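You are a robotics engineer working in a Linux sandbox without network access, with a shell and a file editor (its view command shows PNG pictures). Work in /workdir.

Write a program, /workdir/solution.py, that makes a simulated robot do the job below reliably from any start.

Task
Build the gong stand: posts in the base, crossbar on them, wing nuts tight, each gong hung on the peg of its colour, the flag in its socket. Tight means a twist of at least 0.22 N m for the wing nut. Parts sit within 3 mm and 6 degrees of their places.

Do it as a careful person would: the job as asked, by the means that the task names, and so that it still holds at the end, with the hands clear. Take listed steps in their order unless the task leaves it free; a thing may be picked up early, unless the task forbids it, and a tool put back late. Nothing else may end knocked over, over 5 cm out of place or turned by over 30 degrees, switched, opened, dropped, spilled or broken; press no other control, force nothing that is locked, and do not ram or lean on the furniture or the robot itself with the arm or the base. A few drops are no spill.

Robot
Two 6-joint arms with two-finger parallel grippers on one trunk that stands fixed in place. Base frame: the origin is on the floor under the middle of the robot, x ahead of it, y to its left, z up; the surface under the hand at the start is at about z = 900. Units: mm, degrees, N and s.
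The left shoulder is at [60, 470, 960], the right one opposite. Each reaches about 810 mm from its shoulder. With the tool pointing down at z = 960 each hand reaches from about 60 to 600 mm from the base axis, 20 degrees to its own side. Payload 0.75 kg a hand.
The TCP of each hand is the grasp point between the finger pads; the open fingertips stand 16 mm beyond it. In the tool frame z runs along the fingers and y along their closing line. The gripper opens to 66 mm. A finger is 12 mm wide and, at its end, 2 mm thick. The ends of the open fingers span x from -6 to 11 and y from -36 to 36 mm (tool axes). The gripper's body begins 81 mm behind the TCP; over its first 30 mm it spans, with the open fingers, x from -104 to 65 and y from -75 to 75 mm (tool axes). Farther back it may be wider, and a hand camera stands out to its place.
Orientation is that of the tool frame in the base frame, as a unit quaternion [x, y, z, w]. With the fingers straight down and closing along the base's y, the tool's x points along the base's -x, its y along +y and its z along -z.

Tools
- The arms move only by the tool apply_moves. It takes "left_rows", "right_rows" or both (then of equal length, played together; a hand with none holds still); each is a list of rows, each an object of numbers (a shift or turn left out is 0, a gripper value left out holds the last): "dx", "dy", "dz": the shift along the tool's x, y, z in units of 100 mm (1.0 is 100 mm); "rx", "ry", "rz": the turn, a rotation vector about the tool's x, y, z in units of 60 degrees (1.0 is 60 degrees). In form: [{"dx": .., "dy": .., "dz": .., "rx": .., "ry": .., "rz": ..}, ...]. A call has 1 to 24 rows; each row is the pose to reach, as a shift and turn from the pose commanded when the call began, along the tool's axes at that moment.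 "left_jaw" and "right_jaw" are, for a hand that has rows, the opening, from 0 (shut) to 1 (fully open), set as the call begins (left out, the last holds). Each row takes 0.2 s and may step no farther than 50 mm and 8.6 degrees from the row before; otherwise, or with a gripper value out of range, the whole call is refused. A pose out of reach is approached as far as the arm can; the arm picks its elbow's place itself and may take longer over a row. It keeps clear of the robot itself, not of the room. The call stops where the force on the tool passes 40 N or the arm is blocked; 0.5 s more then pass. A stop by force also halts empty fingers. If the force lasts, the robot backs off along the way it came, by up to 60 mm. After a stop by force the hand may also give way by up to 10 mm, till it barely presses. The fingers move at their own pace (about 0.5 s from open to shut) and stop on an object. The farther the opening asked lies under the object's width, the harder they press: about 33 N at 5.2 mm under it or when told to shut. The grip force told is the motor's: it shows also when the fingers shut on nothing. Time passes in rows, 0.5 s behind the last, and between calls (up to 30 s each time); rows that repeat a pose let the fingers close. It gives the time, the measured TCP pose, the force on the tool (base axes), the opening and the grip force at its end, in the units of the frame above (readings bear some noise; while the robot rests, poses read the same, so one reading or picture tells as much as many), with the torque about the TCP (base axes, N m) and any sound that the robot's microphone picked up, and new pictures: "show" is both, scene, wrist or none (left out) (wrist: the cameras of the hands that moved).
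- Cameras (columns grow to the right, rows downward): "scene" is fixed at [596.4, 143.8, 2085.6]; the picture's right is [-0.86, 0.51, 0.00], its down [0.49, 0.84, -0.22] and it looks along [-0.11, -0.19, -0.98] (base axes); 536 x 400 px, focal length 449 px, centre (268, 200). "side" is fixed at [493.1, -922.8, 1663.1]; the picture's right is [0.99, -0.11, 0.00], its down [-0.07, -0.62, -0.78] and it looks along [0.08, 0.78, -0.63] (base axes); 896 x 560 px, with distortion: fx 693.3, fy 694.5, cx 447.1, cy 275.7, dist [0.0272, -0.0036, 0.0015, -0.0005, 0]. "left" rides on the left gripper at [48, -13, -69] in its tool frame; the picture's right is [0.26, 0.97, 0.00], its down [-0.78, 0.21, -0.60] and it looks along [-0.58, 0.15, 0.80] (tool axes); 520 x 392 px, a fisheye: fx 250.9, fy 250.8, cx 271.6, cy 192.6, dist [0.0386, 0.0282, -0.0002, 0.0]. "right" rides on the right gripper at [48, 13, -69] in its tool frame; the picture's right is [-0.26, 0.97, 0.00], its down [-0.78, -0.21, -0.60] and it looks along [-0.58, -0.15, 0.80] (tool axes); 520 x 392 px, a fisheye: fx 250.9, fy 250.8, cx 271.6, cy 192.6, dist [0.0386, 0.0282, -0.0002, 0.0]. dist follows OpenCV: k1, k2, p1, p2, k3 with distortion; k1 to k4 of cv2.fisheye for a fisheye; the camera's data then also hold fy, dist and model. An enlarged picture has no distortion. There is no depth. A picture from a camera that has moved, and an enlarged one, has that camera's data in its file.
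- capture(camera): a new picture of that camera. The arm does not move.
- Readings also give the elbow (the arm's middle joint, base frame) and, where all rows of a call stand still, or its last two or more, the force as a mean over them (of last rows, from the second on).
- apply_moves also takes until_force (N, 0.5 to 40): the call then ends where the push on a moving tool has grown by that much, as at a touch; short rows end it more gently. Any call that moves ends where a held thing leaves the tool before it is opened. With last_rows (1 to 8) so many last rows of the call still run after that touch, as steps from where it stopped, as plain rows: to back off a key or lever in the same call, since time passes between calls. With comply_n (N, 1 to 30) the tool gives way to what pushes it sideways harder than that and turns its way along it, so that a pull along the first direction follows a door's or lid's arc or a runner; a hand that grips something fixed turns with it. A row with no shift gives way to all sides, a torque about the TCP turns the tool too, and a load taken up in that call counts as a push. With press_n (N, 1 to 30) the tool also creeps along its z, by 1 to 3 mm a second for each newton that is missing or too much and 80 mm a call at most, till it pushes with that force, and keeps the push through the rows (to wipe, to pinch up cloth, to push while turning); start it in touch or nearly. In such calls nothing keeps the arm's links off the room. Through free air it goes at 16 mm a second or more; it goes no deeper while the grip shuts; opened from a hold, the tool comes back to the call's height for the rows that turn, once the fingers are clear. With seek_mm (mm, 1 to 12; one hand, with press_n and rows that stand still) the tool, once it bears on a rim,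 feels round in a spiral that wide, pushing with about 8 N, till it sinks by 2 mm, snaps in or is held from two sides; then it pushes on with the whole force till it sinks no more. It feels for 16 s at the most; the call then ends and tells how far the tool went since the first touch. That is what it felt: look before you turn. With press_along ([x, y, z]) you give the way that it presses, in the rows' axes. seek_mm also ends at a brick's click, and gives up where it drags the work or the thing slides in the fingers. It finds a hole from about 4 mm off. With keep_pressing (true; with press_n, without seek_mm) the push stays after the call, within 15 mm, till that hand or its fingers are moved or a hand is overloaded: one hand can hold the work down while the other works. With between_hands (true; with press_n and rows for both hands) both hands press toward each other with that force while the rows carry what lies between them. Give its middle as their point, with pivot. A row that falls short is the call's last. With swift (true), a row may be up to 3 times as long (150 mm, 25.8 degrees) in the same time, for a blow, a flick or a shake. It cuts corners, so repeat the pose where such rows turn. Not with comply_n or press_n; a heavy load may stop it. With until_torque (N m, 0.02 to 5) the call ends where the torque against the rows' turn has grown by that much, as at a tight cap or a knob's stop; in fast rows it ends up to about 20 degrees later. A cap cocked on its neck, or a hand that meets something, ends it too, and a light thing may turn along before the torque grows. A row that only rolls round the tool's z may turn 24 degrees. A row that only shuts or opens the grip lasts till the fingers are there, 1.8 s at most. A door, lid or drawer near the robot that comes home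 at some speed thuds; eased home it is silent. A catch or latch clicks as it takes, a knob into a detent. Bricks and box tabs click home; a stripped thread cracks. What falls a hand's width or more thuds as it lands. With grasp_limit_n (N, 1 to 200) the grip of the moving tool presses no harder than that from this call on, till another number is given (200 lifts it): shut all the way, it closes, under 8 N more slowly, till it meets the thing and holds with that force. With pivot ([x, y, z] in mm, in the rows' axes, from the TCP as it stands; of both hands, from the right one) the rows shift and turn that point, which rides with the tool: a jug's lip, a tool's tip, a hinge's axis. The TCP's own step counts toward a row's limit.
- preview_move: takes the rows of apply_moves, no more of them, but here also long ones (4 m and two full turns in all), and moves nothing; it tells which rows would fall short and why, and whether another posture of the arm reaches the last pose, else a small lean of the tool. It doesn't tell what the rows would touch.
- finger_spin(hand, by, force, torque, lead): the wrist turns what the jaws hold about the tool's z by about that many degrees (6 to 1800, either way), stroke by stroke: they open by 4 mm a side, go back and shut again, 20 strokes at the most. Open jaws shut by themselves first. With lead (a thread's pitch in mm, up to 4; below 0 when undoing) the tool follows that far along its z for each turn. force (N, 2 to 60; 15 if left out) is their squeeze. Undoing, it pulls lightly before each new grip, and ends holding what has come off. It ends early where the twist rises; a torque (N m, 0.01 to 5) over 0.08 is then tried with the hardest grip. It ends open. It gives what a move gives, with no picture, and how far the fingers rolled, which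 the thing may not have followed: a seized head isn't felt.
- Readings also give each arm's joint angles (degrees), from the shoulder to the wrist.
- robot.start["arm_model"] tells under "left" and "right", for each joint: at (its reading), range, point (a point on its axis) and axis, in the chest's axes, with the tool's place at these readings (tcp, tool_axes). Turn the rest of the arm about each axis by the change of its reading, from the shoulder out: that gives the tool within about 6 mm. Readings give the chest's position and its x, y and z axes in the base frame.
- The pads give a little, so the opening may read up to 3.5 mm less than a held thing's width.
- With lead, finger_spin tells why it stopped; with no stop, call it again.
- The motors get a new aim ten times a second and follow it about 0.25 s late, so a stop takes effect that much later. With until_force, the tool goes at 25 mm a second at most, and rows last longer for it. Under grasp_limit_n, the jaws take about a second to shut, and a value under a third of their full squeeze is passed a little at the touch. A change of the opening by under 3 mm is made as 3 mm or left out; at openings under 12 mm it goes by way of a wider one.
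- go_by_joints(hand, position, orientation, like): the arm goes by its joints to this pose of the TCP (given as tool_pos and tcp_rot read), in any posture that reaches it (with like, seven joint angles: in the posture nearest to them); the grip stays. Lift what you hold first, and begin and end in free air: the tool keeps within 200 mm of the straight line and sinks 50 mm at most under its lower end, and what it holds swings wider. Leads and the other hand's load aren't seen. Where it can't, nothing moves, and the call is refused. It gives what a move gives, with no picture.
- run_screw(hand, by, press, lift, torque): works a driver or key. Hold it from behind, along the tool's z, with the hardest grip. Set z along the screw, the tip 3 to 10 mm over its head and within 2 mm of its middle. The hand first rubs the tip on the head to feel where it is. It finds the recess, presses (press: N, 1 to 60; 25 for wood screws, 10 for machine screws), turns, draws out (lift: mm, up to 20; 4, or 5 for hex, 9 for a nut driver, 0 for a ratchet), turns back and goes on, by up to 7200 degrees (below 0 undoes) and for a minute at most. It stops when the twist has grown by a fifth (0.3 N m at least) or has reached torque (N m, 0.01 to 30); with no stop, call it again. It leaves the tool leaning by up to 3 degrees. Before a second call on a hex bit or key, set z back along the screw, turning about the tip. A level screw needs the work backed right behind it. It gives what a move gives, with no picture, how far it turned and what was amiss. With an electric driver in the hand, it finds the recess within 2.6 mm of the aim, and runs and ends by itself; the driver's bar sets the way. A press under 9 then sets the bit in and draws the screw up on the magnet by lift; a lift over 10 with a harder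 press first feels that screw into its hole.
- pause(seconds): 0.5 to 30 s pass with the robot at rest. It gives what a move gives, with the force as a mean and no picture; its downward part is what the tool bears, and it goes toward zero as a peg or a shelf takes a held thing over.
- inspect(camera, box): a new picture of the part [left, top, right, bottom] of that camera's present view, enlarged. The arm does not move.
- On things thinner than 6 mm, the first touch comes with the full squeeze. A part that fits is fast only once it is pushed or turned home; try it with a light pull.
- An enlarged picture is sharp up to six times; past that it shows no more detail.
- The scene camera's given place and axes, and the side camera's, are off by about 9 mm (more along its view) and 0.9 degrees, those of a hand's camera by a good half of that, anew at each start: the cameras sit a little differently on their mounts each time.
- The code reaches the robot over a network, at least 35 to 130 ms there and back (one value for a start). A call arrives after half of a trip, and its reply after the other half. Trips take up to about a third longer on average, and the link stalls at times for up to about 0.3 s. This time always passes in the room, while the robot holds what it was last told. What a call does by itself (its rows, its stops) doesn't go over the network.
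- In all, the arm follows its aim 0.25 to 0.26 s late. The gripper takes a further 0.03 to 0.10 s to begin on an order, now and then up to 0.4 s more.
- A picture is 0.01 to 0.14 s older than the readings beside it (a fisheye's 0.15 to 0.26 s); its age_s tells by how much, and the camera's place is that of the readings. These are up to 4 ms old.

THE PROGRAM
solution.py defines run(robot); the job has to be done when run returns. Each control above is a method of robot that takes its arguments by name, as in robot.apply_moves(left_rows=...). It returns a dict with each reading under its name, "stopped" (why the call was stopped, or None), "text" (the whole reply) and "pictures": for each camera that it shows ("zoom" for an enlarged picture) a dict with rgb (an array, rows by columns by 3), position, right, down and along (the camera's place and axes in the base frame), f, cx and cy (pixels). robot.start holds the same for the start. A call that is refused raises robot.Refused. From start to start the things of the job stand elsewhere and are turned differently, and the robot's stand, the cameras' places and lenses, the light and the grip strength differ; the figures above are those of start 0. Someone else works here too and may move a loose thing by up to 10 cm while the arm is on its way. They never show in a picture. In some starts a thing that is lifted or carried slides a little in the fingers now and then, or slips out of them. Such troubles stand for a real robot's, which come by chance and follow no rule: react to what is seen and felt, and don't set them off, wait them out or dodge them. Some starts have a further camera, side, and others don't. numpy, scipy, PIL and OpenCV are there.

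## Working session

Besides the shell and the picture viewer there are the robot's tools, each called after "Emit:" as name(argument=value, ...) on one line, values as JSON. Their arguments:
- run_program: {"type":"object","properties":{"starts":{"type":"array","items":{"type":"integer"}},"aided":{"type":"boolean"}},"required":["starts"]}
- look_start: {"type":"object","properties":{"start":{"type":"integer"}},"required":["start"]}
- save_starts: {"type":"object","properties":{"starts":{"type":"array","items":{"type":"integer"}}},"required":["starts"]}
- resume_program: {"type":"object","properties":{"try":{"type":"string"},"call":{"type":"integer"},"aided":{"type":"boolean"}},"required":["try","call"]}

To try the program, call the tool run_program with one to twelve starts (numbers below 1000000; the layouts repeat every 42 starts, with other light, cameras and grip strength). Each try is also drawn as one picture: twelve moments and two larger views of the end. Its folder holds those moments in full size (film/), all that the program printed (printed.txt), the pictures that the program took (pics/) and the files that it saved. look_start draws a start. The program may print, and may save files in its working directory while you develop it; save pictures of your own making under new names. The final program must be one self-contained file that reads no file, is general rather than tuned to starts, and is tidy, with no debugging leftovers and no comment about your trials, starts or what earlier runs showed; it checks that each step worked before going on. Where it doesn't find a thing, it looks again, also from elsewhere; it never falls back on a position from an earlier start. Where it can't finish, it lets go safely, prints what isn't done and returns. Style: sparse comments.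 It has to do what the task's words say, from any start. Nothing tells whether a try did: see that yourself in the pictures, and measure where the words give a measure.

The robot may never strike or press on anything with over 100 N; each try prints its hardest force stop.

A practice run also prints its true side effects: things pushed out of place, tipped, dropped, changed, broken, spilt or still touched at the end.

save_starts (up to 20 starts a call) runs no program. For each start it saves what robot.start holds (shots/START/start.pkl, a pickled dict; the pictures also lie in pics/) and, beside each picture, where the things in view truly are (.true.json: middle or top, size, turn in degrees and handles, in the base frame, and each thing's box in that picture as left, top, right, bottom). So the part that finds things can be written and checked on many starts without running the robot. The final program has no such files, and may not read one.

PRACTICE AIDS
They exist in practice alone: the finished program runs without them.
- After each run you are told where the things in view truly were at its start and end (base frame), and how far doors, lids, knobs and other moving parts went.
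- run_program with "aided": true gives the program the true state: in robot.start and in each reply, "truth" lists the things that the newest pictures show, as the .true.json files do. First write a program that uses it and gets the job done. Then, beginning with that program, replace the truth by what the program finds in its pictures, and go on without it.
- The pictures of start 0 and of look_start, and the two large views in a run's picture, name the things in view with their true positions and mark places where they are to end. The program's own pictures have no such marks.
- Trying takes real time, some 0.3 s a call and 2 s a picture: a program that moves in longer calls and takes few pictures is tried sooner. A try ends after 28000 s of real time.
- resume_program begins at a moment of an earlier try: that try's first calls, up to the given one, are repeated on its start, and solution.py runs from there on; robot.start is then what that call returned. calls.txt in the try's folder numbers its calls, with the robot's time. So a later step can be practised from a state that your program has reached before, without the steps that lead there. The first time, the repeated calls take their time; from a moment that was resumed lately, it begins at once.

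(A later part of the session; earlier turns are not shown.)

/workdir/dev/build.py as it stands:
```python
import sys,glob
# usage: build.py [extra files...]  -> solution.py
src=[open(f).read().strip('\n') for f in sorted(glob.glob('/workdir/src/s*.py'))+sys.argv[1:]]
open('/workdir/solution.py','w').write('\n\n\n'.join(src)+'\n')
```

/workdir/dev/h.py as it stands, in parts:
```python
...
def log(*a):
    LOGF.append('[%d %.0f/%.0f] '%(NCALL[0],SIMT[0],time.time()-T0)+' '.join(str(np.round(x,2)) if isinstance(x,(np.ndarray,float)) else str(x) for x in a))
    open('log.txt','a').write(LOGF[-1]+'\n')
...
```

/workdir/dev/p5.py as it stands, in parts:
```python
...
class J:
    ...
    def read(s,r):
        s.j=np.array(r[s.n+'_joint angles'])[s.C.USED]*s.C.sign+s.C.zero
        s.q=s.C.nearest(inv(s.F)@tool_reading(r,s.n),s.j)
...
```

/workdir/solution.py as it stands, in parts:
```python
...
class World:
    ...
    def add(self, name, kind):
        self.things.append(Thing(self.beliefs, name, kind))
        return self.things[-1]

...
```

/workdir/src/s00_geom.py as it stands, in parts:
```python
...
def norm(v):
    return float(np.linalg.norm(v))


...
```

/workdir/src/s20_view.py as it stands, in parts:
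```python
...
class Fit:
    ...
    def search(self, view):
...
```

View /tmp/a.jpg

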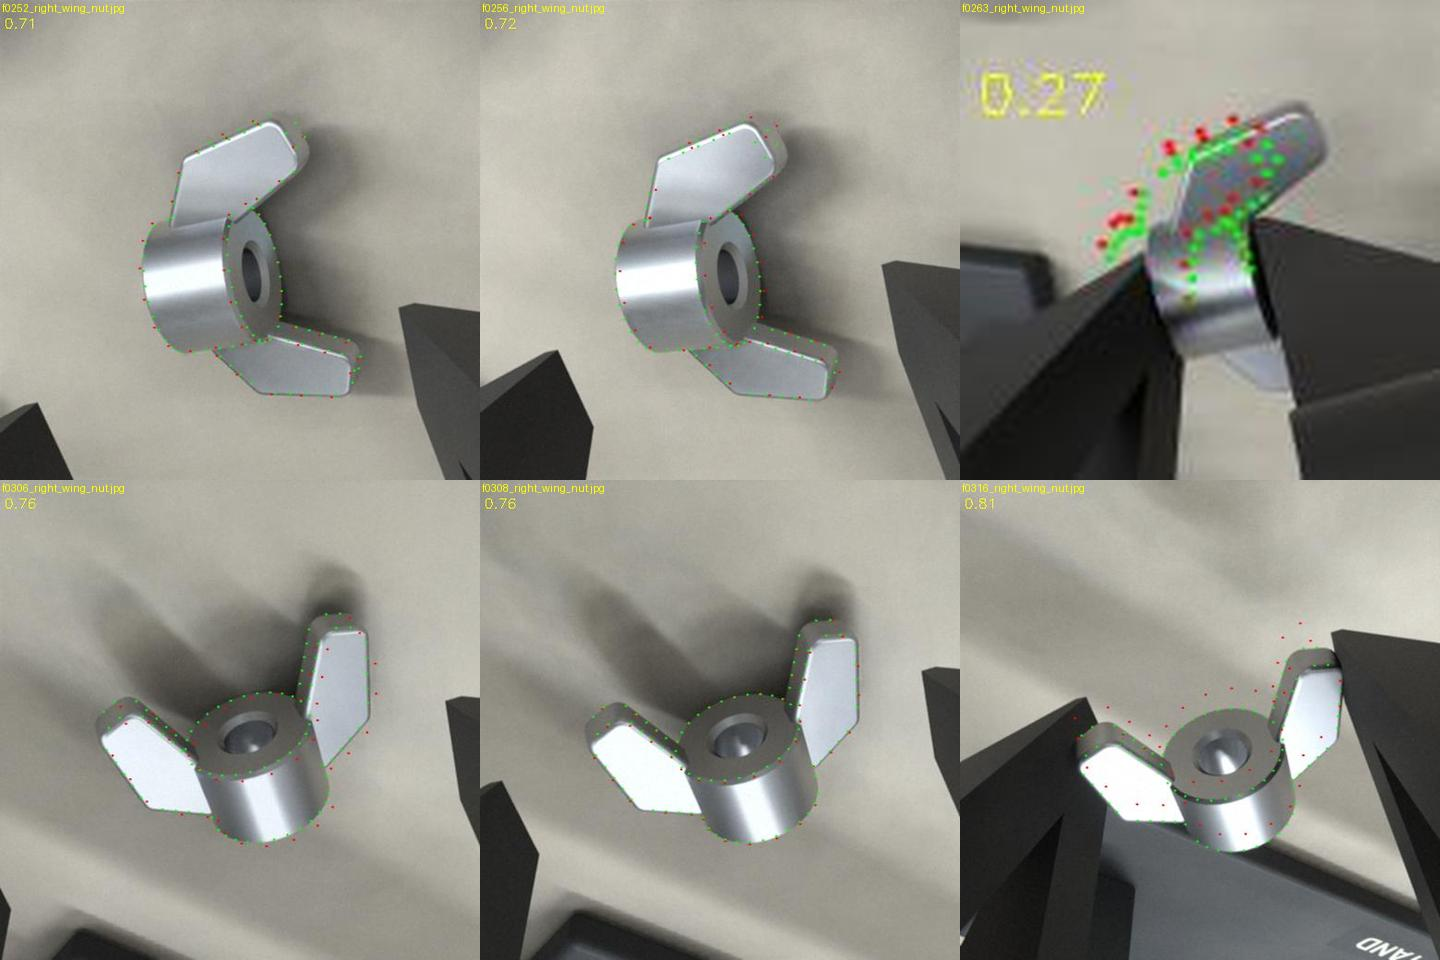

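```bash
cd /workdir; cat > /tmp/sl.py <<'E'
import re,glob,numpy as np
for f in sorted(glob.glob('runs/0[234][0-9]_start*/log.txt')):
    run=f.split('/')[1]
    if run[:3] in('031','032','035','036') or run<'027': continue
    L=open(f).read().split('\n')
    if any('FORCED' in l for l in L): continue
    for i,l in enumerate(L):
        m=re.search(r'TROUBLE Slipped the (.*) slipped from the (\w+) hand (\S+)',l)
        if not m: continue
        cl=[x for x in L[:i] if ' closed ' in x][-1].split()[-2:]
        stop=[x for x in L[max(0,i-3):i] if 'STOP' in x]
        row=re.search(r'row (\d+)',stop[-1]).group(1) if stop else '-'
        nx=L[i+1:i+140]
        last=next((re.search(r'\[\s*([-\d. ]+)\]',x.split(']',1)[1]).group(1) for x in nx if ' spots ' in x or ' is_at ' in x),'')
        end=next((x.split('[')[-1].strip(']') for x in nx if ' refind ' in x or 'nowhere' in x),'?')
        how=m.group(3).replace('_send2<_send4<','').replace('review<send<play<','').replace('follow<travel<','')[:26]
        try: d=np.linalg.norm(np.array(last.split(),float)[:2]-np.array(end.split(),float)[:2]).round()
        except Exception: d=None
        print(run,m.group(1),cl,'row',row,how,'|',last,'->',end[:22],d)
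E
python3 /tmp/sl.py
```

```text
027_start5 wing nut ['34.3', '35'] row 6 send<_send2<play<line<pick |  -> 301 526/829] refind 42 None
027_start5 wing nut ['33.4', '35'] row - send<_send2<play<line<hove |  -> 369 621/993] refind 28 None
027_start7 green gong ['18.8', '20'] row 7 send<_send2<play<line<pick |  -> 996 1650/2260] TROUBLE None
028_start1 blue gong ['22.9', '24'] row 5 send<_send2<play<travel<go |  -> 606 1026/1253] refind  None
029_start19 green gong ['18.7', '20'] row - send<play<line<settle<hove | 452. -159. 1012. ->  422. -174.  902. 34.0
029_start19 green gong ['18.7', '20'] row 1 send<play<travel<go<shed<a | 452. -159. 1012. ->  422. -174.  902. 34.0
029_start19 green gong ['18.7', '20'] row 15 send<play<travel<go<enter< |  ->  383. -109.  902. None
029_start9 post ['15.4', '16'] row 22 send<play<travel<go<enter< |  -> 134 356/400] TROUBLE T None
030_start12 blue gong ['22.9', '24'] row 19 go<enter<hang_gong<attempt | 371. 295. 943. -> 699 1280/1582] TROUBLE None
030_start12 white gong ['19.1', '20'] row 6 line<pick<bring<fetch<hang | 371. 295. 943. -> 371. 295. 943. 0.0
030_start12 orange gong ['19.1', '20'] row 9 go<enter<hang_gong<attempt |  -> 988 1764/2127] TROUBLE None
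030_start16 wing nut ['33.8', '35'] row 7 go<enter<start_nut<attempt |  -> 409. -77. 911. None
030_start16 yellow gong ['19.2', '20'] row 7 line<pick<bring<fetch<hang | 500. 275. 975. -> 1022 1716/1992] TROUBL None
033_start44 crossbar ['17.7', '18'] row 7 line<pick<bring<lay_bar<at |  -> 458.   1. 914. None
033_start47 white gong ['19.2', '20'] row 6 line<pick<bring<fetch<hang | 425. 224. 942. -> 425. 224. 942. 0.0
033_start47 orange gong ['19.2', '20'] row 1 go<pass_to<bring<fetch<han | 516. 249. 939. -> 516. 249. 939. 0.0
033_start48 post ['15.1', '16'] row 4 go<pass_to<bring<fetch<set | 457.  33. 991. -> 504. -19. 908. 70.0
033_start48 wing nut ['33.8', '35'] row 13 go<enter<start_nut<attempt | 489. -12. 988. -> 446. -73. 911. 75.0
034_start55 blue gong ['18.9', '20'] row 6 line<pick<bring<fetch<hang | 384. 111. 933. -> 384. 111. 933. 0.0
034_start57 crossbar ['17.6', '18'] row 8 go<pass_to<bring<lay_bar<a |  -> 364.  54. 914. None
037_start63 yellow gong ['19.2', '20'] row 5 go<enter<hang_gong<attempt | 478. 273. 945. -> 478. 273. 945. 0.0
037_start65 post ['15.5', '16'] row 24 go<pass_to<bring<fetch<set | 432.  -57. 1034. -> 445. -36. 916. 25.0
037_start65 post ['15.5', '16'] row 6 go<enter<set_post<attempt< | 431.   -0. 1090. -> 498. -20. 916. 70.0
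037_start67 wing nut ['34.3', '35'] row - line<probe<start_nut<attem | 427.  62. 998. -> 414 1004/1301] TROUBLE None
037_start67 wing nut ['34.3', '35'] row 5 go<shed<attempt<attempt | 427.  62. 998. -> 414 1004/1301] TROUBLE None
038_start49 red gong ['19.0', '20'] row 7 go<enter<hang_gong<attempt | 505. 331. 989. -> 539. 351. 919. 39.0
038_start49 red gong ['19.0', '20'] row 17 go<pass_to<bring<fetch<han | 475.  371. 1095. -> 439. 286. 902. 92.0
038_start50 crossbar ['17.7', '18'] row 7 line<pick<bring<lay_bar<at |  -> 293. -88. 914. None
038_start50 blue gong ['22.8', '24'] row 15 go<enter<hang_gong<attempt | 319. -183.  985. ->  363. -269.  901. 97.0
038_start50 white gong ['19.1', '20'] row 7 line<pick<bring<fetch<hang | 331. 286. 944. -> 331. 286. 944. 0.0
038_start50 orange gong ['18.9', '20'] row 5 go<enter<hang_gong<attempt | 400. 286. 988. -> 969 1688/2018] TROUBLE None
038_start51 wing nut ['34.3', '35'] row 11 go<shed<attempt<attempt | 443.   24. 1077. -> 715 1455/1919] TROUBLE None
038_start70 wing nut ['34.2', '35'] row 3 line<enter<start_nut<attem | 399. -171. 1062. ->  390. -275.  910. 104.0
038_start71 crossbar ['17.5', '18'] row 7 go<pass_to<bring<lay_bar<a | 430. -359.  925. -> 442. -47. 914. 312.0
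039_start89 wing nut ['15.8', '29.0'] row - check_held<pick<bring<fetc | 459. -278.  921. ->  457. -277.  908. 2.0
039_start91 crossbar ['13.7', '14'] row - check_held<enter<lay_bar<a | 449.  22. 963. -> 432.  55. 924. 37.0
040_start96 wing nut ['11.9', '23.0'] row - check_held<pick<bring<fetc | 359. -146.  920. ->  357. -139.  908. 7.0
040_start96 wing nut ['33.7', '35'] row 17 go<enter<start_nut<attempt | 375.  -41. 1019. -> 431 834/948] TROUBLE T None
040_start97 wing nut ['34.6', '35'] row 7 go<enter<start_nut<attempt | 442. -309.  979. ->  549. -409.  907. 146.0
```

```bash
cd /workdir; cat > /tmp/sl2.py <<'E'
import re,glob,numpy as np
for f in sorted(glob.glob('runs/03[1256]_start*/log.txt')):
    L=open(f).read().split('\n')
    for i,l in enumerate(L):
        if 'FORCED DROP wing nut' in l:
            p=np.array(l.split('[')[-1].strip(']').split(),float)
            end=next((x for x in L[i:i+200] if ' refind ' in x or 'nowhere' in x),'?')
            try: e=np.array(end.split('[')[-1].strip(']').split(),float); print(f.split('/')[1],p,e,np.linalg.norm((p-e)[:2]).round())
            except Exception: print(f.split('/')[1],p,end[:70])
E
python3 /tmp/sl2.py; ls runs/040_start96/film | head -20; grep -i -h -E "sound" runs/040_start96/log.txt runs/040_start97/log.txt | cut -c1-250 | head
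```

```text
031_start25 [ 562. -170. 1032.] [ 393. -105.  907.] 181.0
031_start27 [ 506.   66. 1076.] [557.  48. 916.] 54.0
031_start27 [ 452. -235. 1039.] [392 811/1460] TROUBLE Trouble the wing nut is nowhere to be seen loca
031_start28 [ 410.  -11. 1128.] [456. 113. 908.] 132.0
00_0s.png
01_91s.png
02_162s.png
03_336s.png
04_502s.png
05_873s.png
06_1085s.png
07_1481s.png
08_1750s.png
09_2246s.png
10_2586s.png
11_2906s.png
```

```bash
cd /workdir/dev; python3 build.py; cat > lint.py <<'E'
import ast,collections,re,builtins
src=open('/workdir/solution.py').read(); T=ast.parse(src)
words=collections.Counter()
for n in ast.walk(T):
    if isinstance(n,ast.Name) and isinstance(n.ctx,ast.Load): words[n.id]+=1
    if isinstance(n,ast.Attribute) and isinstance(n.ctx,ast.Load): words[n.attr]+=1
defs=set()
for n in ast.walk(T):
    if isinstance(n,(ast.FunctionDef,ast.ClassDef)): defs.add(n.name)
    if isinstance(n,ast.Attribute) and isinstance(n.ctx,ast.Store): defs.add(n.attr)
    if isinstance(n,(ast.Import,ast.ImportFrom)): defs|={(a.asname or a.name) for a in n.names}
for n in T.body:
    if isinstance(n,ast.Assign): defs|={m.id for m in ast.walk(n) if isinstance(m,ast.Name) and isinstance(m.ctx,ast.Store)}
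print('unused',[d for d in defs if not words[d] and not d.startswith('__')])
for f in ast.walk(T):
    if isinstance(f,ast.FunctionDef):
        st={m.id for m in ast.walk(f) if isinstance(m,ast.Name) and isinstance(m.ctx,ast.Store)}|{a.arg for a in f.args.args+f.args.kwonlyargs}
        ld={m.id for m in ast.walk(f) if isinstance(m,ast.Name) and isinstance(m.ctx,ast.Load)}
        u=st-ld-{'_','self'}
        if u: print('local',f.name,u)
allst={m.id for m in ast.walk(T) if isinstance(m,ast.Name) and not isinstance(m.ctx,ast.Load)}|{a.arg for a in ast.walk(T) if isinstance(a,ast.arg)}|defs|set(dir(builtins))|{h.name for h in ast.walk(T) if isinstance(h,ast.ExceptHandler)}
print('undefined',{m.id for m in ast.walk(T) if isinstance(m,ast.Name)}-allst)
L=src.split('\n'); print('lines',len(L),'long',[(i+1,len(l)) for i,l in enumerate(L) if len(l)>125])
print('over120',sum(len(l)>120 for l in L))
for i,l in enumerate(L):
    if re.search(r'#(?! ---)',l): print(i+1,l.strip()[:150])
print([ (i+1,l.strip()[:80]) for i,l in enumerate(L) if re.search(r'\bopen\(|print\(|truth|imwrite|pickle|time\.',l)])
E
python3 lint.py; cat ../src/s00_geom.py | head -60
```

```text
unused ['DOWN']
undefined set()
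lines 2950 long [(1144, 129), (1673, 127), (1686, 130), (1702, 131), (2077, 126), (2233, 127)]
over120 27
623 # Rows of z, least and most x, inner and outer y of a finger
859 # Degrees that each joint gives way: per metre of lever to elbow, wrist and tool, per litre of load, and by friction
1460 # Gleams and threads drown the outline in a very close picture; few edges, or edges far off, may be chance.
1951 # Only the fingers stay dark through all the pictures.
[(2936, 'print("The %s hand can\'t withdraw yet: %s." % (arm.name, trouble))'), (2946, 'print("Gave up: %s." % trouble)'), (2949, 'print("Not done: %s." % ", ".join(left) if left else "The gong stand is built.")')]
"""Builds the gong stand with two soft arms, guided by edge models fitted to the pictures."""
import collections
import contextlib
import copy
import functools
import itertools
import operator

import cv2
import numpy as np
from scipy.optimize import linear_sum_assignment
from scipy.sparse.csgraph import dijkstra
from scipy.spatial import ConvexHull
from scipy.spatial.transform import Rotation

X, Y, Z = np.eye(3)
RNG = np.random.default_rng(0)
COST = operator.itemgetter(0)


class Trouble(Exception):
    pass


class NoWay(Trouble):
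    pass


class Lost(Trouble):
    def __init__(self, thing):
        super().__init__("the %s is not where it was thought to be" % thing.name)
        self.thing = thing


class Slipped(Trouble):
    def __init__(self, arm):
        super().__init__("the %s slipped from the %s hand" % (arm.held.name, arm.name))
        self.arm = arm


# ---------------------------------------------------------------- geometry

def unit(v):
    v = np.asarray(v, float)
    return v / np.maximum(np.linalg.norm(v, axis=-1, keepdims=True), 1e-9)


def norm(v):
    return float(np.linalg.norm(v))


def rot(axis, degrees=1.0):
    return cv2.Rodrigues(np.radians(degrees) * np.asarray(axis, float))[0]


def rotvec(R):
    return Rotation.from_matrix(R).as_rotvec(degrees=True)


def pose(p=(0, 0, 0), R=None):
```

```bash
cd /workdir; cat src/s55_survey.py src/s57_hunt.py
```

```text
# ---------------------------------------------------------------- finding things from above

AREA = (150, 820), (-660, 600)


def top_view(world, camera):
    """The bench at a pixel to the millimetre, pieced together from enlarged pictures and turned to look straight down."""
    (x0, x1), (y0, y1) = AREA
    whole = world.picture(camera)
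    x, y = np.meshgrid(np.arange(x0, x1), np.arange(y1, y0, -1))
    ground = np.dstack([x, y, np.full(x.shape, world.table)])
    uv = whole.pixels(ground)
    coarse, known = whole.sample(uv), whole.inside(uv, 0)
    total, weights = .01 * coarse, np.full(x.shape + (1,), .01, np.float32)
    size = np.array([whole.width, whole.height])
    tile = size * np.clip(whole.scale(ground.mean((0, 1))) * .85, 1 / 6, 1)
    low, high = uv[known].min(0), uv[known].max(0)
    corners = [np.linspace(a, max(a, b - t), int((b - a) / (.93 * t)) + 1) for a, b, t in zip(low, high, tile)]
    for corner in itertools.product(*corners) if camera == "scene" else ():
        corner = np.minimum(corner, size - tile - 1)
        if ((uv > corner) & (uv < corner + tile)).all(-1)[:, 50:-70].sum() < 2000:
            continue
        reply = world.robot.inspect(camera=camera, box=np.r_[corner, corner + tile].round(1).tolist())
        view = View(reply["pictures"]["zoom"], whole.T)
        spot = view.pixels(ground)
        weight = np.clip(np.minimum(spot, (view.width, view.height) - spot - 1).min(-1), 0, 30)[..., None]
        fine, shown = view.sample(spot, view.rgb.astype(np.float32)), weight[..., 0] > 0
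        total += weight * fine * np.median((coarse[shown] + 1) / (fine[shown] + 1), 0)
        weights += weight
    eye = whole.T[:3, 3]
    return View(dict(rgb=np.clip(total / weights, 1, 255) * known[..., None], f=eye[2] - world.table, position=eye,
                     cx=eye[0] - x0 + .5, cy=y1 - eye[1] + .5, right=X, down=-Y, along=-Z))


def disc(width):
    return cv2.getStructuringElement(cv2.MORPH_ELLIPSE, (width, width))


def painted(size, hulls):
    mask = np.zeros(size, np.uint8)
    for uv in hulls:
        cv2.fillConvexPoly(mask, cv2.convexHull(np.clip(uv, -5000, 5000).round().astype(np.int32)), 1)
    return mask


def tinted(image, colours):
    """How much nearer each pixel's hue is to one of the colours than to any other, or to wood."""
    hues, own = unit(image + 4), np.isin(COLOURS + ("wood",), colours)
    gaps = np.array([np.linalg.norm(hues - hue, axis=2) for hue in unit([*TINTS, WOOD])], np.float32)
    return np.clip(.5 + (gaps[~own].min(0) - gaps[own].min(0)) / .12, 0, 1)


def strips(mask, step=8):
    """Rectangles (left, right, top, bottom) that cover a mask, closely on its left side."""
    found = []
    for top in range(0, len(mask), step):
        ends = np.flatnonzero(np.diff(np.r_[0, mask[top:top + step].any(0), 0]))
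        for left, right in ends.reshape(-1, 2):
            rows = top + np.flatnonzero(mask[top:top + step, left:right].any(1))
            old = next((r for r in found if r[3] == rows[0] and abs(r[4] - left) < 3 and abs(r[1] - right) < 40), None)
            if old:
                old[:4] = min(old[0], left), max(old[1], right), old[2], rows[-1] + 1
            else:
                found.append([left, right, rows[0], rows[-1] + 1, left])
    return [r[:4] for r in found]


class Survey:
    """What stands out from the bench's own colour in a view from above."""

    def __init__(self, world, camera="scene"):
        self.world, self.camera, self.picture = world, camera, top_view(world, camera)
        self.mount, self.screens = inv(world.cameras[camera].W) @ self.picture.T, world.screens(camera)
        image = self.picture.image + 1
        steep = np.linalg.norm([cv2.Sobel(np.log(image + 20), cv2.CV_32F, *d, scale=1 / 8) for d in ((1, 0), (0, 1))],
                               axis=0).max(2)
        grey = image.mean(2)
        plain = (cv2.blur(steep, (7, 7)) < .008) & (grey > .75 * np.percentile(grey[grey > 1.5], 90))
        v, u = np.indices(grey.shape, np.float32) / 500
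        terms = np.dstack([u ** i * v ** j for i in range(3) for j in range(3 - i)])
        ratio = image / np.median(image[plain], 0)
        for slack in (.15, .1, .06):
            bare = plain & (np.abs(ratio - 1).max(2) < slack)
            few = bare[::5, ::5]
            ratio = image / np.maximum(terms @ np.linalg.lstsq(terms[::5, ::5][few], image[::5, ::5][few], None)[0], 30)
        self.ratio, self.steep, level = ratio, steep, ratio.mean(2)
        bare = cv2.morphologyEx(bare.astype(np.uint8), cv2.MORPH_OPEN, np.ones((21, 21)))
        self.bench = painted(grey.shape, [np.argwhere(bare)[:, ::-1]]) if bare.any() else bare
        self.paints = {"odd": self.oddness(ratio), "dark": (.65 - ratio.max(2)) / .15,
                       "wood": (ratio[..., 0] - ratio[..., 2]) / level / .2 - 1}
        self.fresh = self.change(world.first) if world.first and camera == "scene" else 1

    def change(self, earlier):
        """Counts in full what has changed since an earlier survey, and the rest in part."""
        ahead = self.view.T[:3, 3] + 1000 * self.view.rays()
        old = earlier.view.sample(earlier.view.pixels(ahead), earlier.ratio.astype(np.float32))
        step = np.abs(cv2.blur(np.log((self.ratio + .2) / (old + .2)), (5, 5))).max(2)
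        return np.clip(cv2.morphologyEx(step, cv2.MORPH_CLOSE, disc(11)) / .12, .35, 1)

    def oddness(self, ratio):
        level = ratio.mean(2)
        return np.max([np.abs(level - 1) / .2 - .9, np.ptp(ratio, axis=2) / level / .07 - .7, self.steep / .03 - .5], 0)

    @property
    def view(self):
        self.picture.T = self.world.cameras[self.camera].W @ self.mount
        return self.picture

    def ground(self, uv, height=0.0):
        """The spot on the bench under what a pixel shows at that height."""
        view, table = self.view, self.world.table
        eye, ray = view.T[:3, 3], view.T[:3, :3] @ np.r_[(uv - view.centre) / view.focal, 1]
        return np.r_[(eye + ray * (table + height - eye[2]) / ray[2])[:2], table]

    def covered(self, placed):
        return painted(self.bench.shape, [self.view.pixels(at(T, hull)) for shape, T in placed for hull in shape.hulls])

    def likeness(self, thing, others, unknown=.25, narrowest=11):
        """How much each pixel looks like the thing, on the bench or on the base or a holder."""
        world = self.world
        like = np.where(cv2.dilate(self.covered(others), disc(5)) >= self.bench, unknown, self.paints[thing.kind.paint])
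        for low in (world.base, world.gong_holder, world.post_holder) if thing.kind.grips else ():
            plate, *raised = (self.view.pixels(at(low.W, hull)) for hull in low.kind.shape.hulls)
            above = painted(like.shape, raised) | self.covered([row for row in others if row[0] is not low.kind.shape])
            top = cv2.erode(painted(like.shape, [plate]), disc(9)) > cv2.dilate(above, disc(5))
            if low.found and top.any():
                odd = self.oddness(self.ratio / np.median(self.ratio[top], 0)).astype(np.float32) - .5
                like[top] = np.minimum(cv2.morphologyEx(odd, cv2.MORPH_OPEN, disc(narrowest)), .8)[top]
        return (np.clip(like, 0, 1) * self.fresh).astype(np.float32)

    def clues(self, thing, last, tried):
        """Where something new of the thing's colour and shape shows, and where it fell; the likeliest first."""
        world, kind = self.world, thing.kind
        hue = np.maximum(tinted(100 * self.ratio, kind.colours), .4 * (self.camera == "scene"))
        like = cv2.morphologyEx(self.likeness(thing, self.screens, 0, 3) ** 2 * hue, cv2.MORPH_OPEN, np.ones((3, 3)))
        mass = cv2.GaussianBlur(like, (0, 0), 4) + cv2.GaussianBlur(like, (0, 0), 12)
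        worth = np.minimum(mass, .7) + cv2.dilate(cv2.morphologyEx(like, cv2.MORPH_OPEN, disc(13)), disc(17))
        spots = [(-.2, world.landing(last + 10 * Z, np.r_[last[:2], world.table], 12))]
        blobs, pixels = cv2.connectedComponents(np.uint8(mass > .2))[1], np.indices(like.shape)[::-1]
        for v, u in np.argwhere((mass >= cv2.dilate(mass, disc(int(kind.size) | 1))) & (mass > .2)):
            blob = (blobs == blobs[v, u]) & (np.hypot(pixels[0] - u, pixels[1] - v) < .7 * kind.size)
            uv = np.average(pixels[:, blob], 1, like[blob] ** 2 + 1e-6)
            spot = world.landing(self.ground(uv, 170) + 170 * Z, self.ground(uv), 12)
            spots.append((norm((spot - last)[:2]) / 800 + .3 * world.cluttered(spot) - worth[v, u] / 2, spot))
        clues = []
        for rank, spot in sorted(spots, key=COST):
            if len(clues) < 8 and rank < .2 and self.view.inside(self.view.pixels(spot), 10) and all(
                    norm(spot - old) > 22 for old in tried + [clue.spot for _, clue in clues]):
                clue = Clue(self.view, kind, spot, self.screens)
                clues.append((rank - clue.promise(), clue))
        return [clue for _, clue in sorted(clues, key=COST)]

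    def patches(self, thing, others, last):
        """Spots where the thing's silhouette matches, the likeliest first, each with the resting poses that do so."""
        kind = thing.kind
        cell, step = int(np.clip(kind.size / 60, 2, 4)), int(np.clip(900 / kind.size, 3, 15))
        like = cv2.resize(self.likeness(thing, others), None, fx=1 / cell, fy=1 / cell, interpolation=cv2.INTER_AREA)
        poses, half = [pose(R=rot(Z, a)) @ rest for rest in kind.rests for a in range(0, 360, step)], kind.size / 2 + 16
        scores = []
        for T in poses:
            body = painted(2 * [2 * int(half / cell) + 1],
                           [at(T, hull)[:, :2] * (1, -1) / cell + int(half / cell) for hull in kind.shape.hulls])
            rim = cv2.dilate(body, disc(2 * (13 // cell) + 1)) - cv2.dilate(body, disc(2 * (4 // cell) + 1))
            score = cv2.filter2D(like, -1, body / body.sum() - rim / rim.sum(), borderType=cv2.BORDER_REPLICATE)
            scores.append(score.astype(np.float16))
        scores = np.array(scores)
        best, found = scores.max(0).astype(np.float32), []
        for v, u in np.argwhere((best >= cv2.dilate(best, disc(19))) & (best > max(.2, .4 * best.max()))):
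            near = scores[:, max(v - 2, 0):v + 3, max(u - 2, 0):u + 3].reshape(len(poses), -1).max(1)
            spot = self.ground((np.array([u, v]) + .5) * cell - .5, 6)
            rank = best[v, u] - .15 * self.world.cluttered(spot) - (0 if last is None else norm((spot - last)[:2]) / 1500)
            found.append((-rank, [(near[k], shifted(poses[k], spot)) for k in np.argsort(-near)[:int(3000 / kind.size) + 10]]))
        return [rows for _, rows in sorted(found, key=COST)[:int(1000 / kind.size) + 1]], step

    def guesses(self, thing, body, others, last):
        """Poses of the thing with the quality of their edges' fit, the best first."""
        (patches, step), kind, found = self.patches(thing, others, last), thing.kind, []
        shifts = box_points(*2 * [range(-10, 11, 2)], [0], [0], [0], [-step / 3, 0, step / 3])
        props = self.world.props()
        for rows in patches:
            if found and max(map(COST, found)) > .55:
                break
            eye, spot = self.view.T[:3, 3], at(rows[0][1], kind.centre)
            around = spot + box_points(*2 * [np.linspace(-.5, .5, 9) * (kind.size + 30)], [0])
            marked, screens = [], [(shape, T) for shape, T in others if shape.hides(at(inv(T), eye), at(inv(T), around), 5).any()]
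            for score, W in rows:
                pivot = at(W, kind.centre)
                if kind.grips:
                    raised = [shifted(W, up * (eye - pivot) / (eye - pivot)[2]) for up in (0, 8, 16, 24)]
                    W = raised[np.argmax(kind.cloud.gaps(raised, props) > -3.5)]
                line = Outline(self.view, [(shape, W @ T) for shape, T in body], screens, pivot)
                if line.weight.sum() > 14:
                    marks = line.scores(shifts, 2)
                    marked.append((-marks.max() - score / 3, twist(shifts[marks.argmax()], pivot) @ W))
            distinct = []
            for _, W in sorted(marked, key=COST):
                if len(distinct) < 3 and all(np.abs(untwist(W @ inv(V), V[:3, 3])).max() > 12 for V in distinct):
                    distinct.append(W)
            for W in distinct:
                pivot, tilt = at(W, kind.centre), 6 if kind.grips else 1
                fit = Fit(self.view, [(shape, W @ T) for shape, T in body], np.diag([3, 3, 6, tilt, tilt, 4]) ** 2, pivot, screens)
                W = twist(fit.d, pivot) @ W
                found.append((fit.quality - 1.5 / max(fit.support, 1) + min(kind.cloud.gaps(W, props)[0] + 2, 0) / 10, W))
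        return sorted(found, key=COST, reverse=True)

    def find(self, thing, last=None):
        """Looks for a thing with all that rides on it, and believes it where a closer picture agrees."""
        world, before = self.world, thing.W
        riders = [other for other in world.things if other.found and other.rides_on(thing) and other is not thing]
        body = [(other.kind.shape, inv(before) @ other.W) for other in [thing] + riders]
        for other in [thing] + riders:
            other.found = False
        guesses = self.guesses(thing, body, world.screens(self.camera), last)
        for rider in riders:
            rider.found = True
        twins = [other for other in world.things if other.found and other.kind is thing.kind]
        for quality, W in guesses[:4]:
            centre, tilt = at(W, thing.kind.centre), 10 if thing.kind.grips else 1
            if quality < .3 or any(norm(centre - twin.centre) < 14 for twin in twins):
                continue
            if not thing.kind.grips and W[:3, 0] @ before[:3, 0] < 0:
                W = W @ pose(R=rot(Z, 180))
            thing.put(W, (2, 2, 6, tilt, tilt, 2), world.cameras[self.camera], pose(centre))
            thing.attach(None)
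            world.lay(thing)
            if world.look(self.camera, [thing], slacks=[(1, 1)])[0]:
                thing.found = True
                return True
        thing.T, thing.parent = before, None
        return False

    def match_colours(self, patches):
        """The colour of each of six patches, given as solids, no colour twice."""
        seen = [self.ratio[painted(self.bench.shape, [self.view.pixels(points)]) > 0] for points in patches]
        hues = unit(TINTS)
        misses = [np.percentile(np.linalg.norm(unit(pixels)[:, None] - hues, axis=2), 20, axis=0) for pixels in seen]
        return [COLOURS[k] for k in linear_sum_assignment(np.square(misses))[1]]

    def outline(self):
        rim = cv2.convexHull(cv2.findNonZero(self.bench))[:, 0]
        return half_spaces(np.array([self.ground(uv)[:2] for uv in rim]))

    def clutter(self):
        """Boxes round all else on the bench, in storeys that stay within its silhouette; what is broad may be tall."""
        world, view = self.world, self.view
        own, bench = cv2.dilate(self.covered(world.screens(self.camera)), disc(25)), cv2.erode(self.bench, disc(9))
        odd = ((self.paints["odd"] > .6) & (own == 0) & (bench > 0)).astype(np.uint8)
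        odd = cv2.morphologyEx(cv2.morphologyEx(odd, cv2.MORPH_CLOSE, disc(9)), cv2.MORPH_OPEN, disc(5))
        broad, maybe = cv2.dilate(cv2.morphologyEx(odd, cv2.MORPH_OPEN, disc(91)), disc(9)), odd | own | 1 - bench
        boxes, floors = [], (0, 25, 62, 110, 170)
        for low, high in zip(floors, floors[1:]):
            zoom = view.focal[0] / (view.focal[0] - low)
            lift = np.c_[zoom * np.eye(2), (1 - zoom) * view.centre]
            odd = odd & cv2.warpAffine(maybe, lift, odd.shape[::-1], flags=cv2.WARP_INVERSE_MAP, borderValue=1)
            for left, right, top, bottom in strips(odd if high < 100 else cv2.dilate(odd & broad, disc(int(high / 9)))):
                a, b = self.ground((left, bottom)), self.ground((right, top))
                boxes.append(box((a[0], b[0]), (a[1], b[1]), (world.table, world.table + high)))
        return boxes
# ---------------------------------------------------------------- finding a thing that has fallen any way up

SIGHTS = unit(RNG.normal(size=(400, 3)))


@functools.lru_cache(None)
def outlines(kind, count=48):
    """For each line of sight, evenly spread edge samples (point from the centre, tangent) and the outline's length."""
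    samples, lengths = [], []
    for way in SIGHTS:
        eye = kind.centre + 300 * way
        rows = kind.shape.seen_from(eye)
        rows = rows[~kind.shape.hides(eye, rows[:, :3])]
        run = np.cumsum(rows[:, 6] * np.linalg.norm(np.cross(rows[:, 3:6], way), axis=1))
        samples.append(rows[np.searchsorted(run, (np.arange(count) + .5) / count * run[-1]), :6] - np.r_[kind.centre, 0 * Z])
        lengths.append(run[-1])
    return np.array(samples), np.array(lengths)


def ways_up(kind, count):
    """Turns of a thing: those in which it can rest on the level, and so many at random."""
    resting = [R @ T[:3, :3] for T in kind.rests for R in turns(2, np.arange(0, 360, 4))]
    return np.r_[resting, Rotation.from_quat(RNG.normal(size=(count, 4))).as_matrix()]


class Clue:
    """The edges in a picture that may be those of a kind of thing near a spot."""

    RANGE = 26

    def __init__(self, view, kind, spot, screens):
        self.whole, self.kind, self.spot, self.screens = view.part(spot, kind.size / 2 + 40), kind, spot, screens
        self.view = view = copy.copy(self.whole.shrunk(max(round(view.scale(spot)), 1)))
        view.maps, eye = {}, view.T[:3, 3]
        known = np.zeros((view.height, view.width), np.uint8)
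        known[tuple(Outline(view, screens, [], spot).uv.round().astype(int).T[::-1])] = 1
        weight = (.3 + .7 * cv2.dilate(tinted(view.image, kind.colours), disc(5))) * (1 - .6 * cv2.dilate(known, disc(5)))
        view.maps[0] = (view.edge_maps(0) * weight).astype(np.uint8)
        near = eye + view.rays() * (norm(spot - eye) - 30)
        self.hidden = np.any([shape.hides(at(inv(T), eye), at(inv(T), near.reshape(-1, 3)))
                              for shape, T in screens], 0).reshape(known.shape)

    def scores(self, turned, slack):
        """How well the thing's edges match for each turn of it and each shift in the picture."""
        view, (samples, lengths), pad = self.view, outlines(self.kind), 2 * self.RANGE + 1
        evidence = np.where(self.hidden, 0, view.edge_maps(slack)[16:].astype(np.int16) - 80)
        evidence = np.pad(evidence, ((0, 0), (pad, pad), (pad, pad)))
        windows = np.lib.stride_tricks.sliding_window_view(evidence, (pad, pad), (1, 2))[..., ::2, ::2]
        k = ((view.T[:3, 3] - self.spot) @ turned @ SIGHTS.T).argmax(1)
        points, tangents = (samples[k, :, part] @ turned.swapaxes(1, 2) for part in (slice(3), slice(3, 6)))
        uv = view.pixels(self.spot + points)
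        run = view.pixels(self.spot + points + tangents) - uv
        way = np.round(np.arctan2(run[..., 0], -run[..., 1]) * 8 / np.pi).astype(int) % 8
        u, v = np.clip(uv.round().astype(int) + self.RANGE + 1, 0, np.subtract(windows.shape[2:0:-1], 1)).T
        return sum(windows[row] for row in zip(way.T, v, u)) * np.sqrt(lengths[k], dtype=np.float32)[:, None, None]

    def promise(self):
        """How well the thing fits this picture alone, from 0 to 1."""
        best = self.scores(ways_up(self.kind, 1200), 2)[:, 8:-8, 8:-8].max()
        return best / (48 * 175 * np.sqrt(outlines(self.kind)[1].mean()))

    def cells(self, shifts):
        moved = (self.view.pixels(self.spot + shifts) - self.view.pixels(self.spot) + self.RANGE) / 2
        return tuple(np.clip(moved.round().astype(int), 0, self.RANGE).T[::-1])


def likely_poses(clues):
    """Poses, out of all ways up, in which a thing's edges match in all the pictures at once."""
    kind, spot = clues[0].kind, clues[0].spot
    shifts = box_points(*2 * [np.arange(-24, 25, 2)], np.arange(-14, 21, 2))
    turned = ways_up(kind, 7000)
    for slack, kept in ((3, 40), (2, 8)):
        scores = [clue.scores(turned, slack) for clue in clues]
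        order = np.argsort(-sum(s.max((1, 2)) for s in scores))[:400]
        total = sum(s[order][(slice(None), *clue.cells(shifts))] for s, clue in zip(scores, clues))
        best = []
        for i in np.argsort(-total.max(1)):
            W = pose(spot + shifts[total[i].argmax()], turned[order[i]]) @ pose(-kind.centre)
            body = at(W, kind.points[::5])
            if len(best) < kept and all(kind.apart(body, V) > 3 for V in best):
                best.append(W)
        jitter = Rotation.from_rotvec(RNG.normal(size=(len(best), 50, 3)).reshape(-1, 3) * 7 / kind.size).as_matrix()
        turned = jitter @ np.repeat(np.array(best)[:, :3, :3], 50, 0)
    return best


def agreement(clues, W):
    """Fits a pose to each picture in turn; gives how well it then matches them all, and the pose."""
    kind, info, fits = clues[0].kind, np.diag(np.repeat((2.5, 6), 3) ** -2), []
    for clue in 2 * clues:
        pivot = at(W, kind.centre)
        fit = Fit(clue.whole, [(kind.shape, W)], np.linalg.inv(info) + np.eye(6), pivot, clue.screens)
        rows = fit.measurement(clue.whole)[0]
        W, info = twist(fit.d, pivot) @ W, info + rows.T @ rows
        fits.append(fit)
    support, sought = np.sum([(f.support, f.support / max(f.quality, .01)) for f in fits[len(clues):]], 0)
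    return support / (sought + 15), W


def best_pose(clues, table):
    """The pose that fits best, also tried end for end and upside down, and how well it does."""
    def rated(W):
        quality, W = agreement(clues, W)
        return quality + min(at(W, kind.points)[:, 2].min() - table + 3, 0) / 30, W

    kind = clues[0].kind
    best, body = max(map(rated, likely_poses(clues)), key=COST), kind.boxes[0][0]
    return max(best, *(rated(best[1] @ body @ pose(R=rot(axis, 180)) @ inv(body)) for axis in (X, Y, Z)), key=COST)
```

```bash
cd /workdir; awk 'length>120{print FILENAME":"FNR": "$0}' src/s*.py
```

```text
src/s20_view.py:137:         strength = np.where(peak, contrast ** 2 / (contrast ** 2 + .025 ** 2) / (1 + (askew / (here ** 2 + .1)) ** 2), 0)
src/s35_world.py:53:         return self.learn(a, b, W[:3, 3], rows, rows @ untwist(W @ inv(a.W), W[:3, 3]), np.diag(np.square(sigmas)), gate)
src/s40_arm.py:263:                     and all((self.gaps(path[k::4], boxes, self.width, load) > np.minimum(gaps + more[k::4], 12).min(1)).all()
src/s40_arm.py:293:                 path += list(joint_path(a, b, int(max(size[:3].sum() * 1.3, size[3:].sum() * .9) / (5 if self.held else 7)) + 3))
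src/s50_scene.py:106:             if (thing.found or thing.mounted) and thing not in without and all(thing is not arm.held for arm in self.arms):
src/s55_survey.py:7:     """The bench at a pixel to the millimetre, pieced together from enlarged pictures and turned to look straight down."""
src/s55_survey.py:171:             rank = best[v, u] - .15 * self.world.cluttered(spot) - (0 if last is None else norm((spot - last)[:2]) / 1500)
src/s55_survey.py:172:             found.append((-rank, [(near[k], shifted(poses[k], spot)) for k in np.argsort(-near)[:int(3000 / kind.size) + 10]]))
src/s55_survey.py:185:             marked, screens = [], [(shape, T) for shape, T in others if shape.hides(at(inv(T), eye), at(inv(T), around), 5).any()]
src/s55_survey.py:201:                 fit = Fit(self.view, [(shape, W @ T) for shape, T in body], np.diag([3, 3, 6, tilt, tilt, 4]) ** 2, pivot, screens)
src/s55_survey.py:203:                 found.append((fit.quality - 1.5 / max(fit.support, 1) + min(kind.cloud.gaps(W, props)[0] + 2, 0) / 10, W))
src/s57_hunt.py:15:         samples.append(rows[np.searchsorted(run, (np.arange(count) + .5) / count * run[-1]), :6] - np.r_[kind.centre, 0 * Z])
src/s57_hunt.py:37:         weight = (.3 + .7 * cv2.dilate(tinted(view.image, kind.colours), disc(5))) * (1 - .6 * cv2.dilate(known, disc(5)))
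src/s60_handle.py:116:         wanted = np.isfinite(costs[np.arange(len(grips)), choice]) & [rank < 3 or k not in found for k in range(len(grips))]
src/s60_handle.py:204:         starts = sorted((h for arm in world.arms for h in holds(arm, [thing.W], lift, kind.grips, boxes, play)), key=COST)
src/s60_handle.py:206:                    holds(arm, goals, way, kind.grips + [h.grip for h in starts if arm is holder], boxes, 6, suits)), key=COST)
src/s60_handle.py:207:     chains = [(a.cost + b.cost - a.grip.cost, a, b) for a in starts for b in ends if a.arm is b.arm and a.grip is b.grip]
src/s60_handle.py:213:         if a.arm is b.arm or can_share(a.grip, b.grip, first_room) and meeting(thing, a.arm, a.grip, b.arm, b.grip, boxes):
src/s60_handle.py:312:     """Empties a hand whose hold can't be trusted; a thing that is still in it and not in its seat goes to a free spot."""
src/s60_handle.py:362:     room = np.minimum(np.min([box_distance(at(inv(T), ends + up * Z), half) for T, half in boxes for up in (50, 110)], 0), 120)
src/s60_handle.py:434:         pair = plan(world, thing, goals, way, lift, suits, PLAY) or plan(world, thing, goals, way, lift, suits, PLAY / 2)
src/s70_join.py:152:     hold = bring(world, thing, goals, (entry + headroom(thing)) * out, 35 * (out if thing.parent is target else Z), suits)
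src/s70_join.py:186:     seat = fetch(world, gong, bar, turned((world.pegs[colour], -25, 7 - hole), 180), -bar.W[:3, 1], 12, hole * Z, sinks=3.2)
src/s80_job.py:49:         camera = aim_camera(world, spot + box_points((-20, 0, 20), (-20, 0, 20), (0, 12)), np.add((160, 240), kind.size / 2),
src/s80_job.py:57:     W = max((V for V in W @ np.array(turned(0 * Z, 90)) if kind.apart(at(V, kind.points), W) < .5), key=lambda V: V[2, 1])
src/s80_job.py:84:         if seen and (not thing.kind.grips or second_look(world, thing) and (world.lay(thing) or second_look(world, thing))):
src/s80_job.py:197:     return [[Step("a post in the base", post, do(set_post, world, post, x)) for post, x in zip(world.posts, (-SPAN, SPAN))],
```

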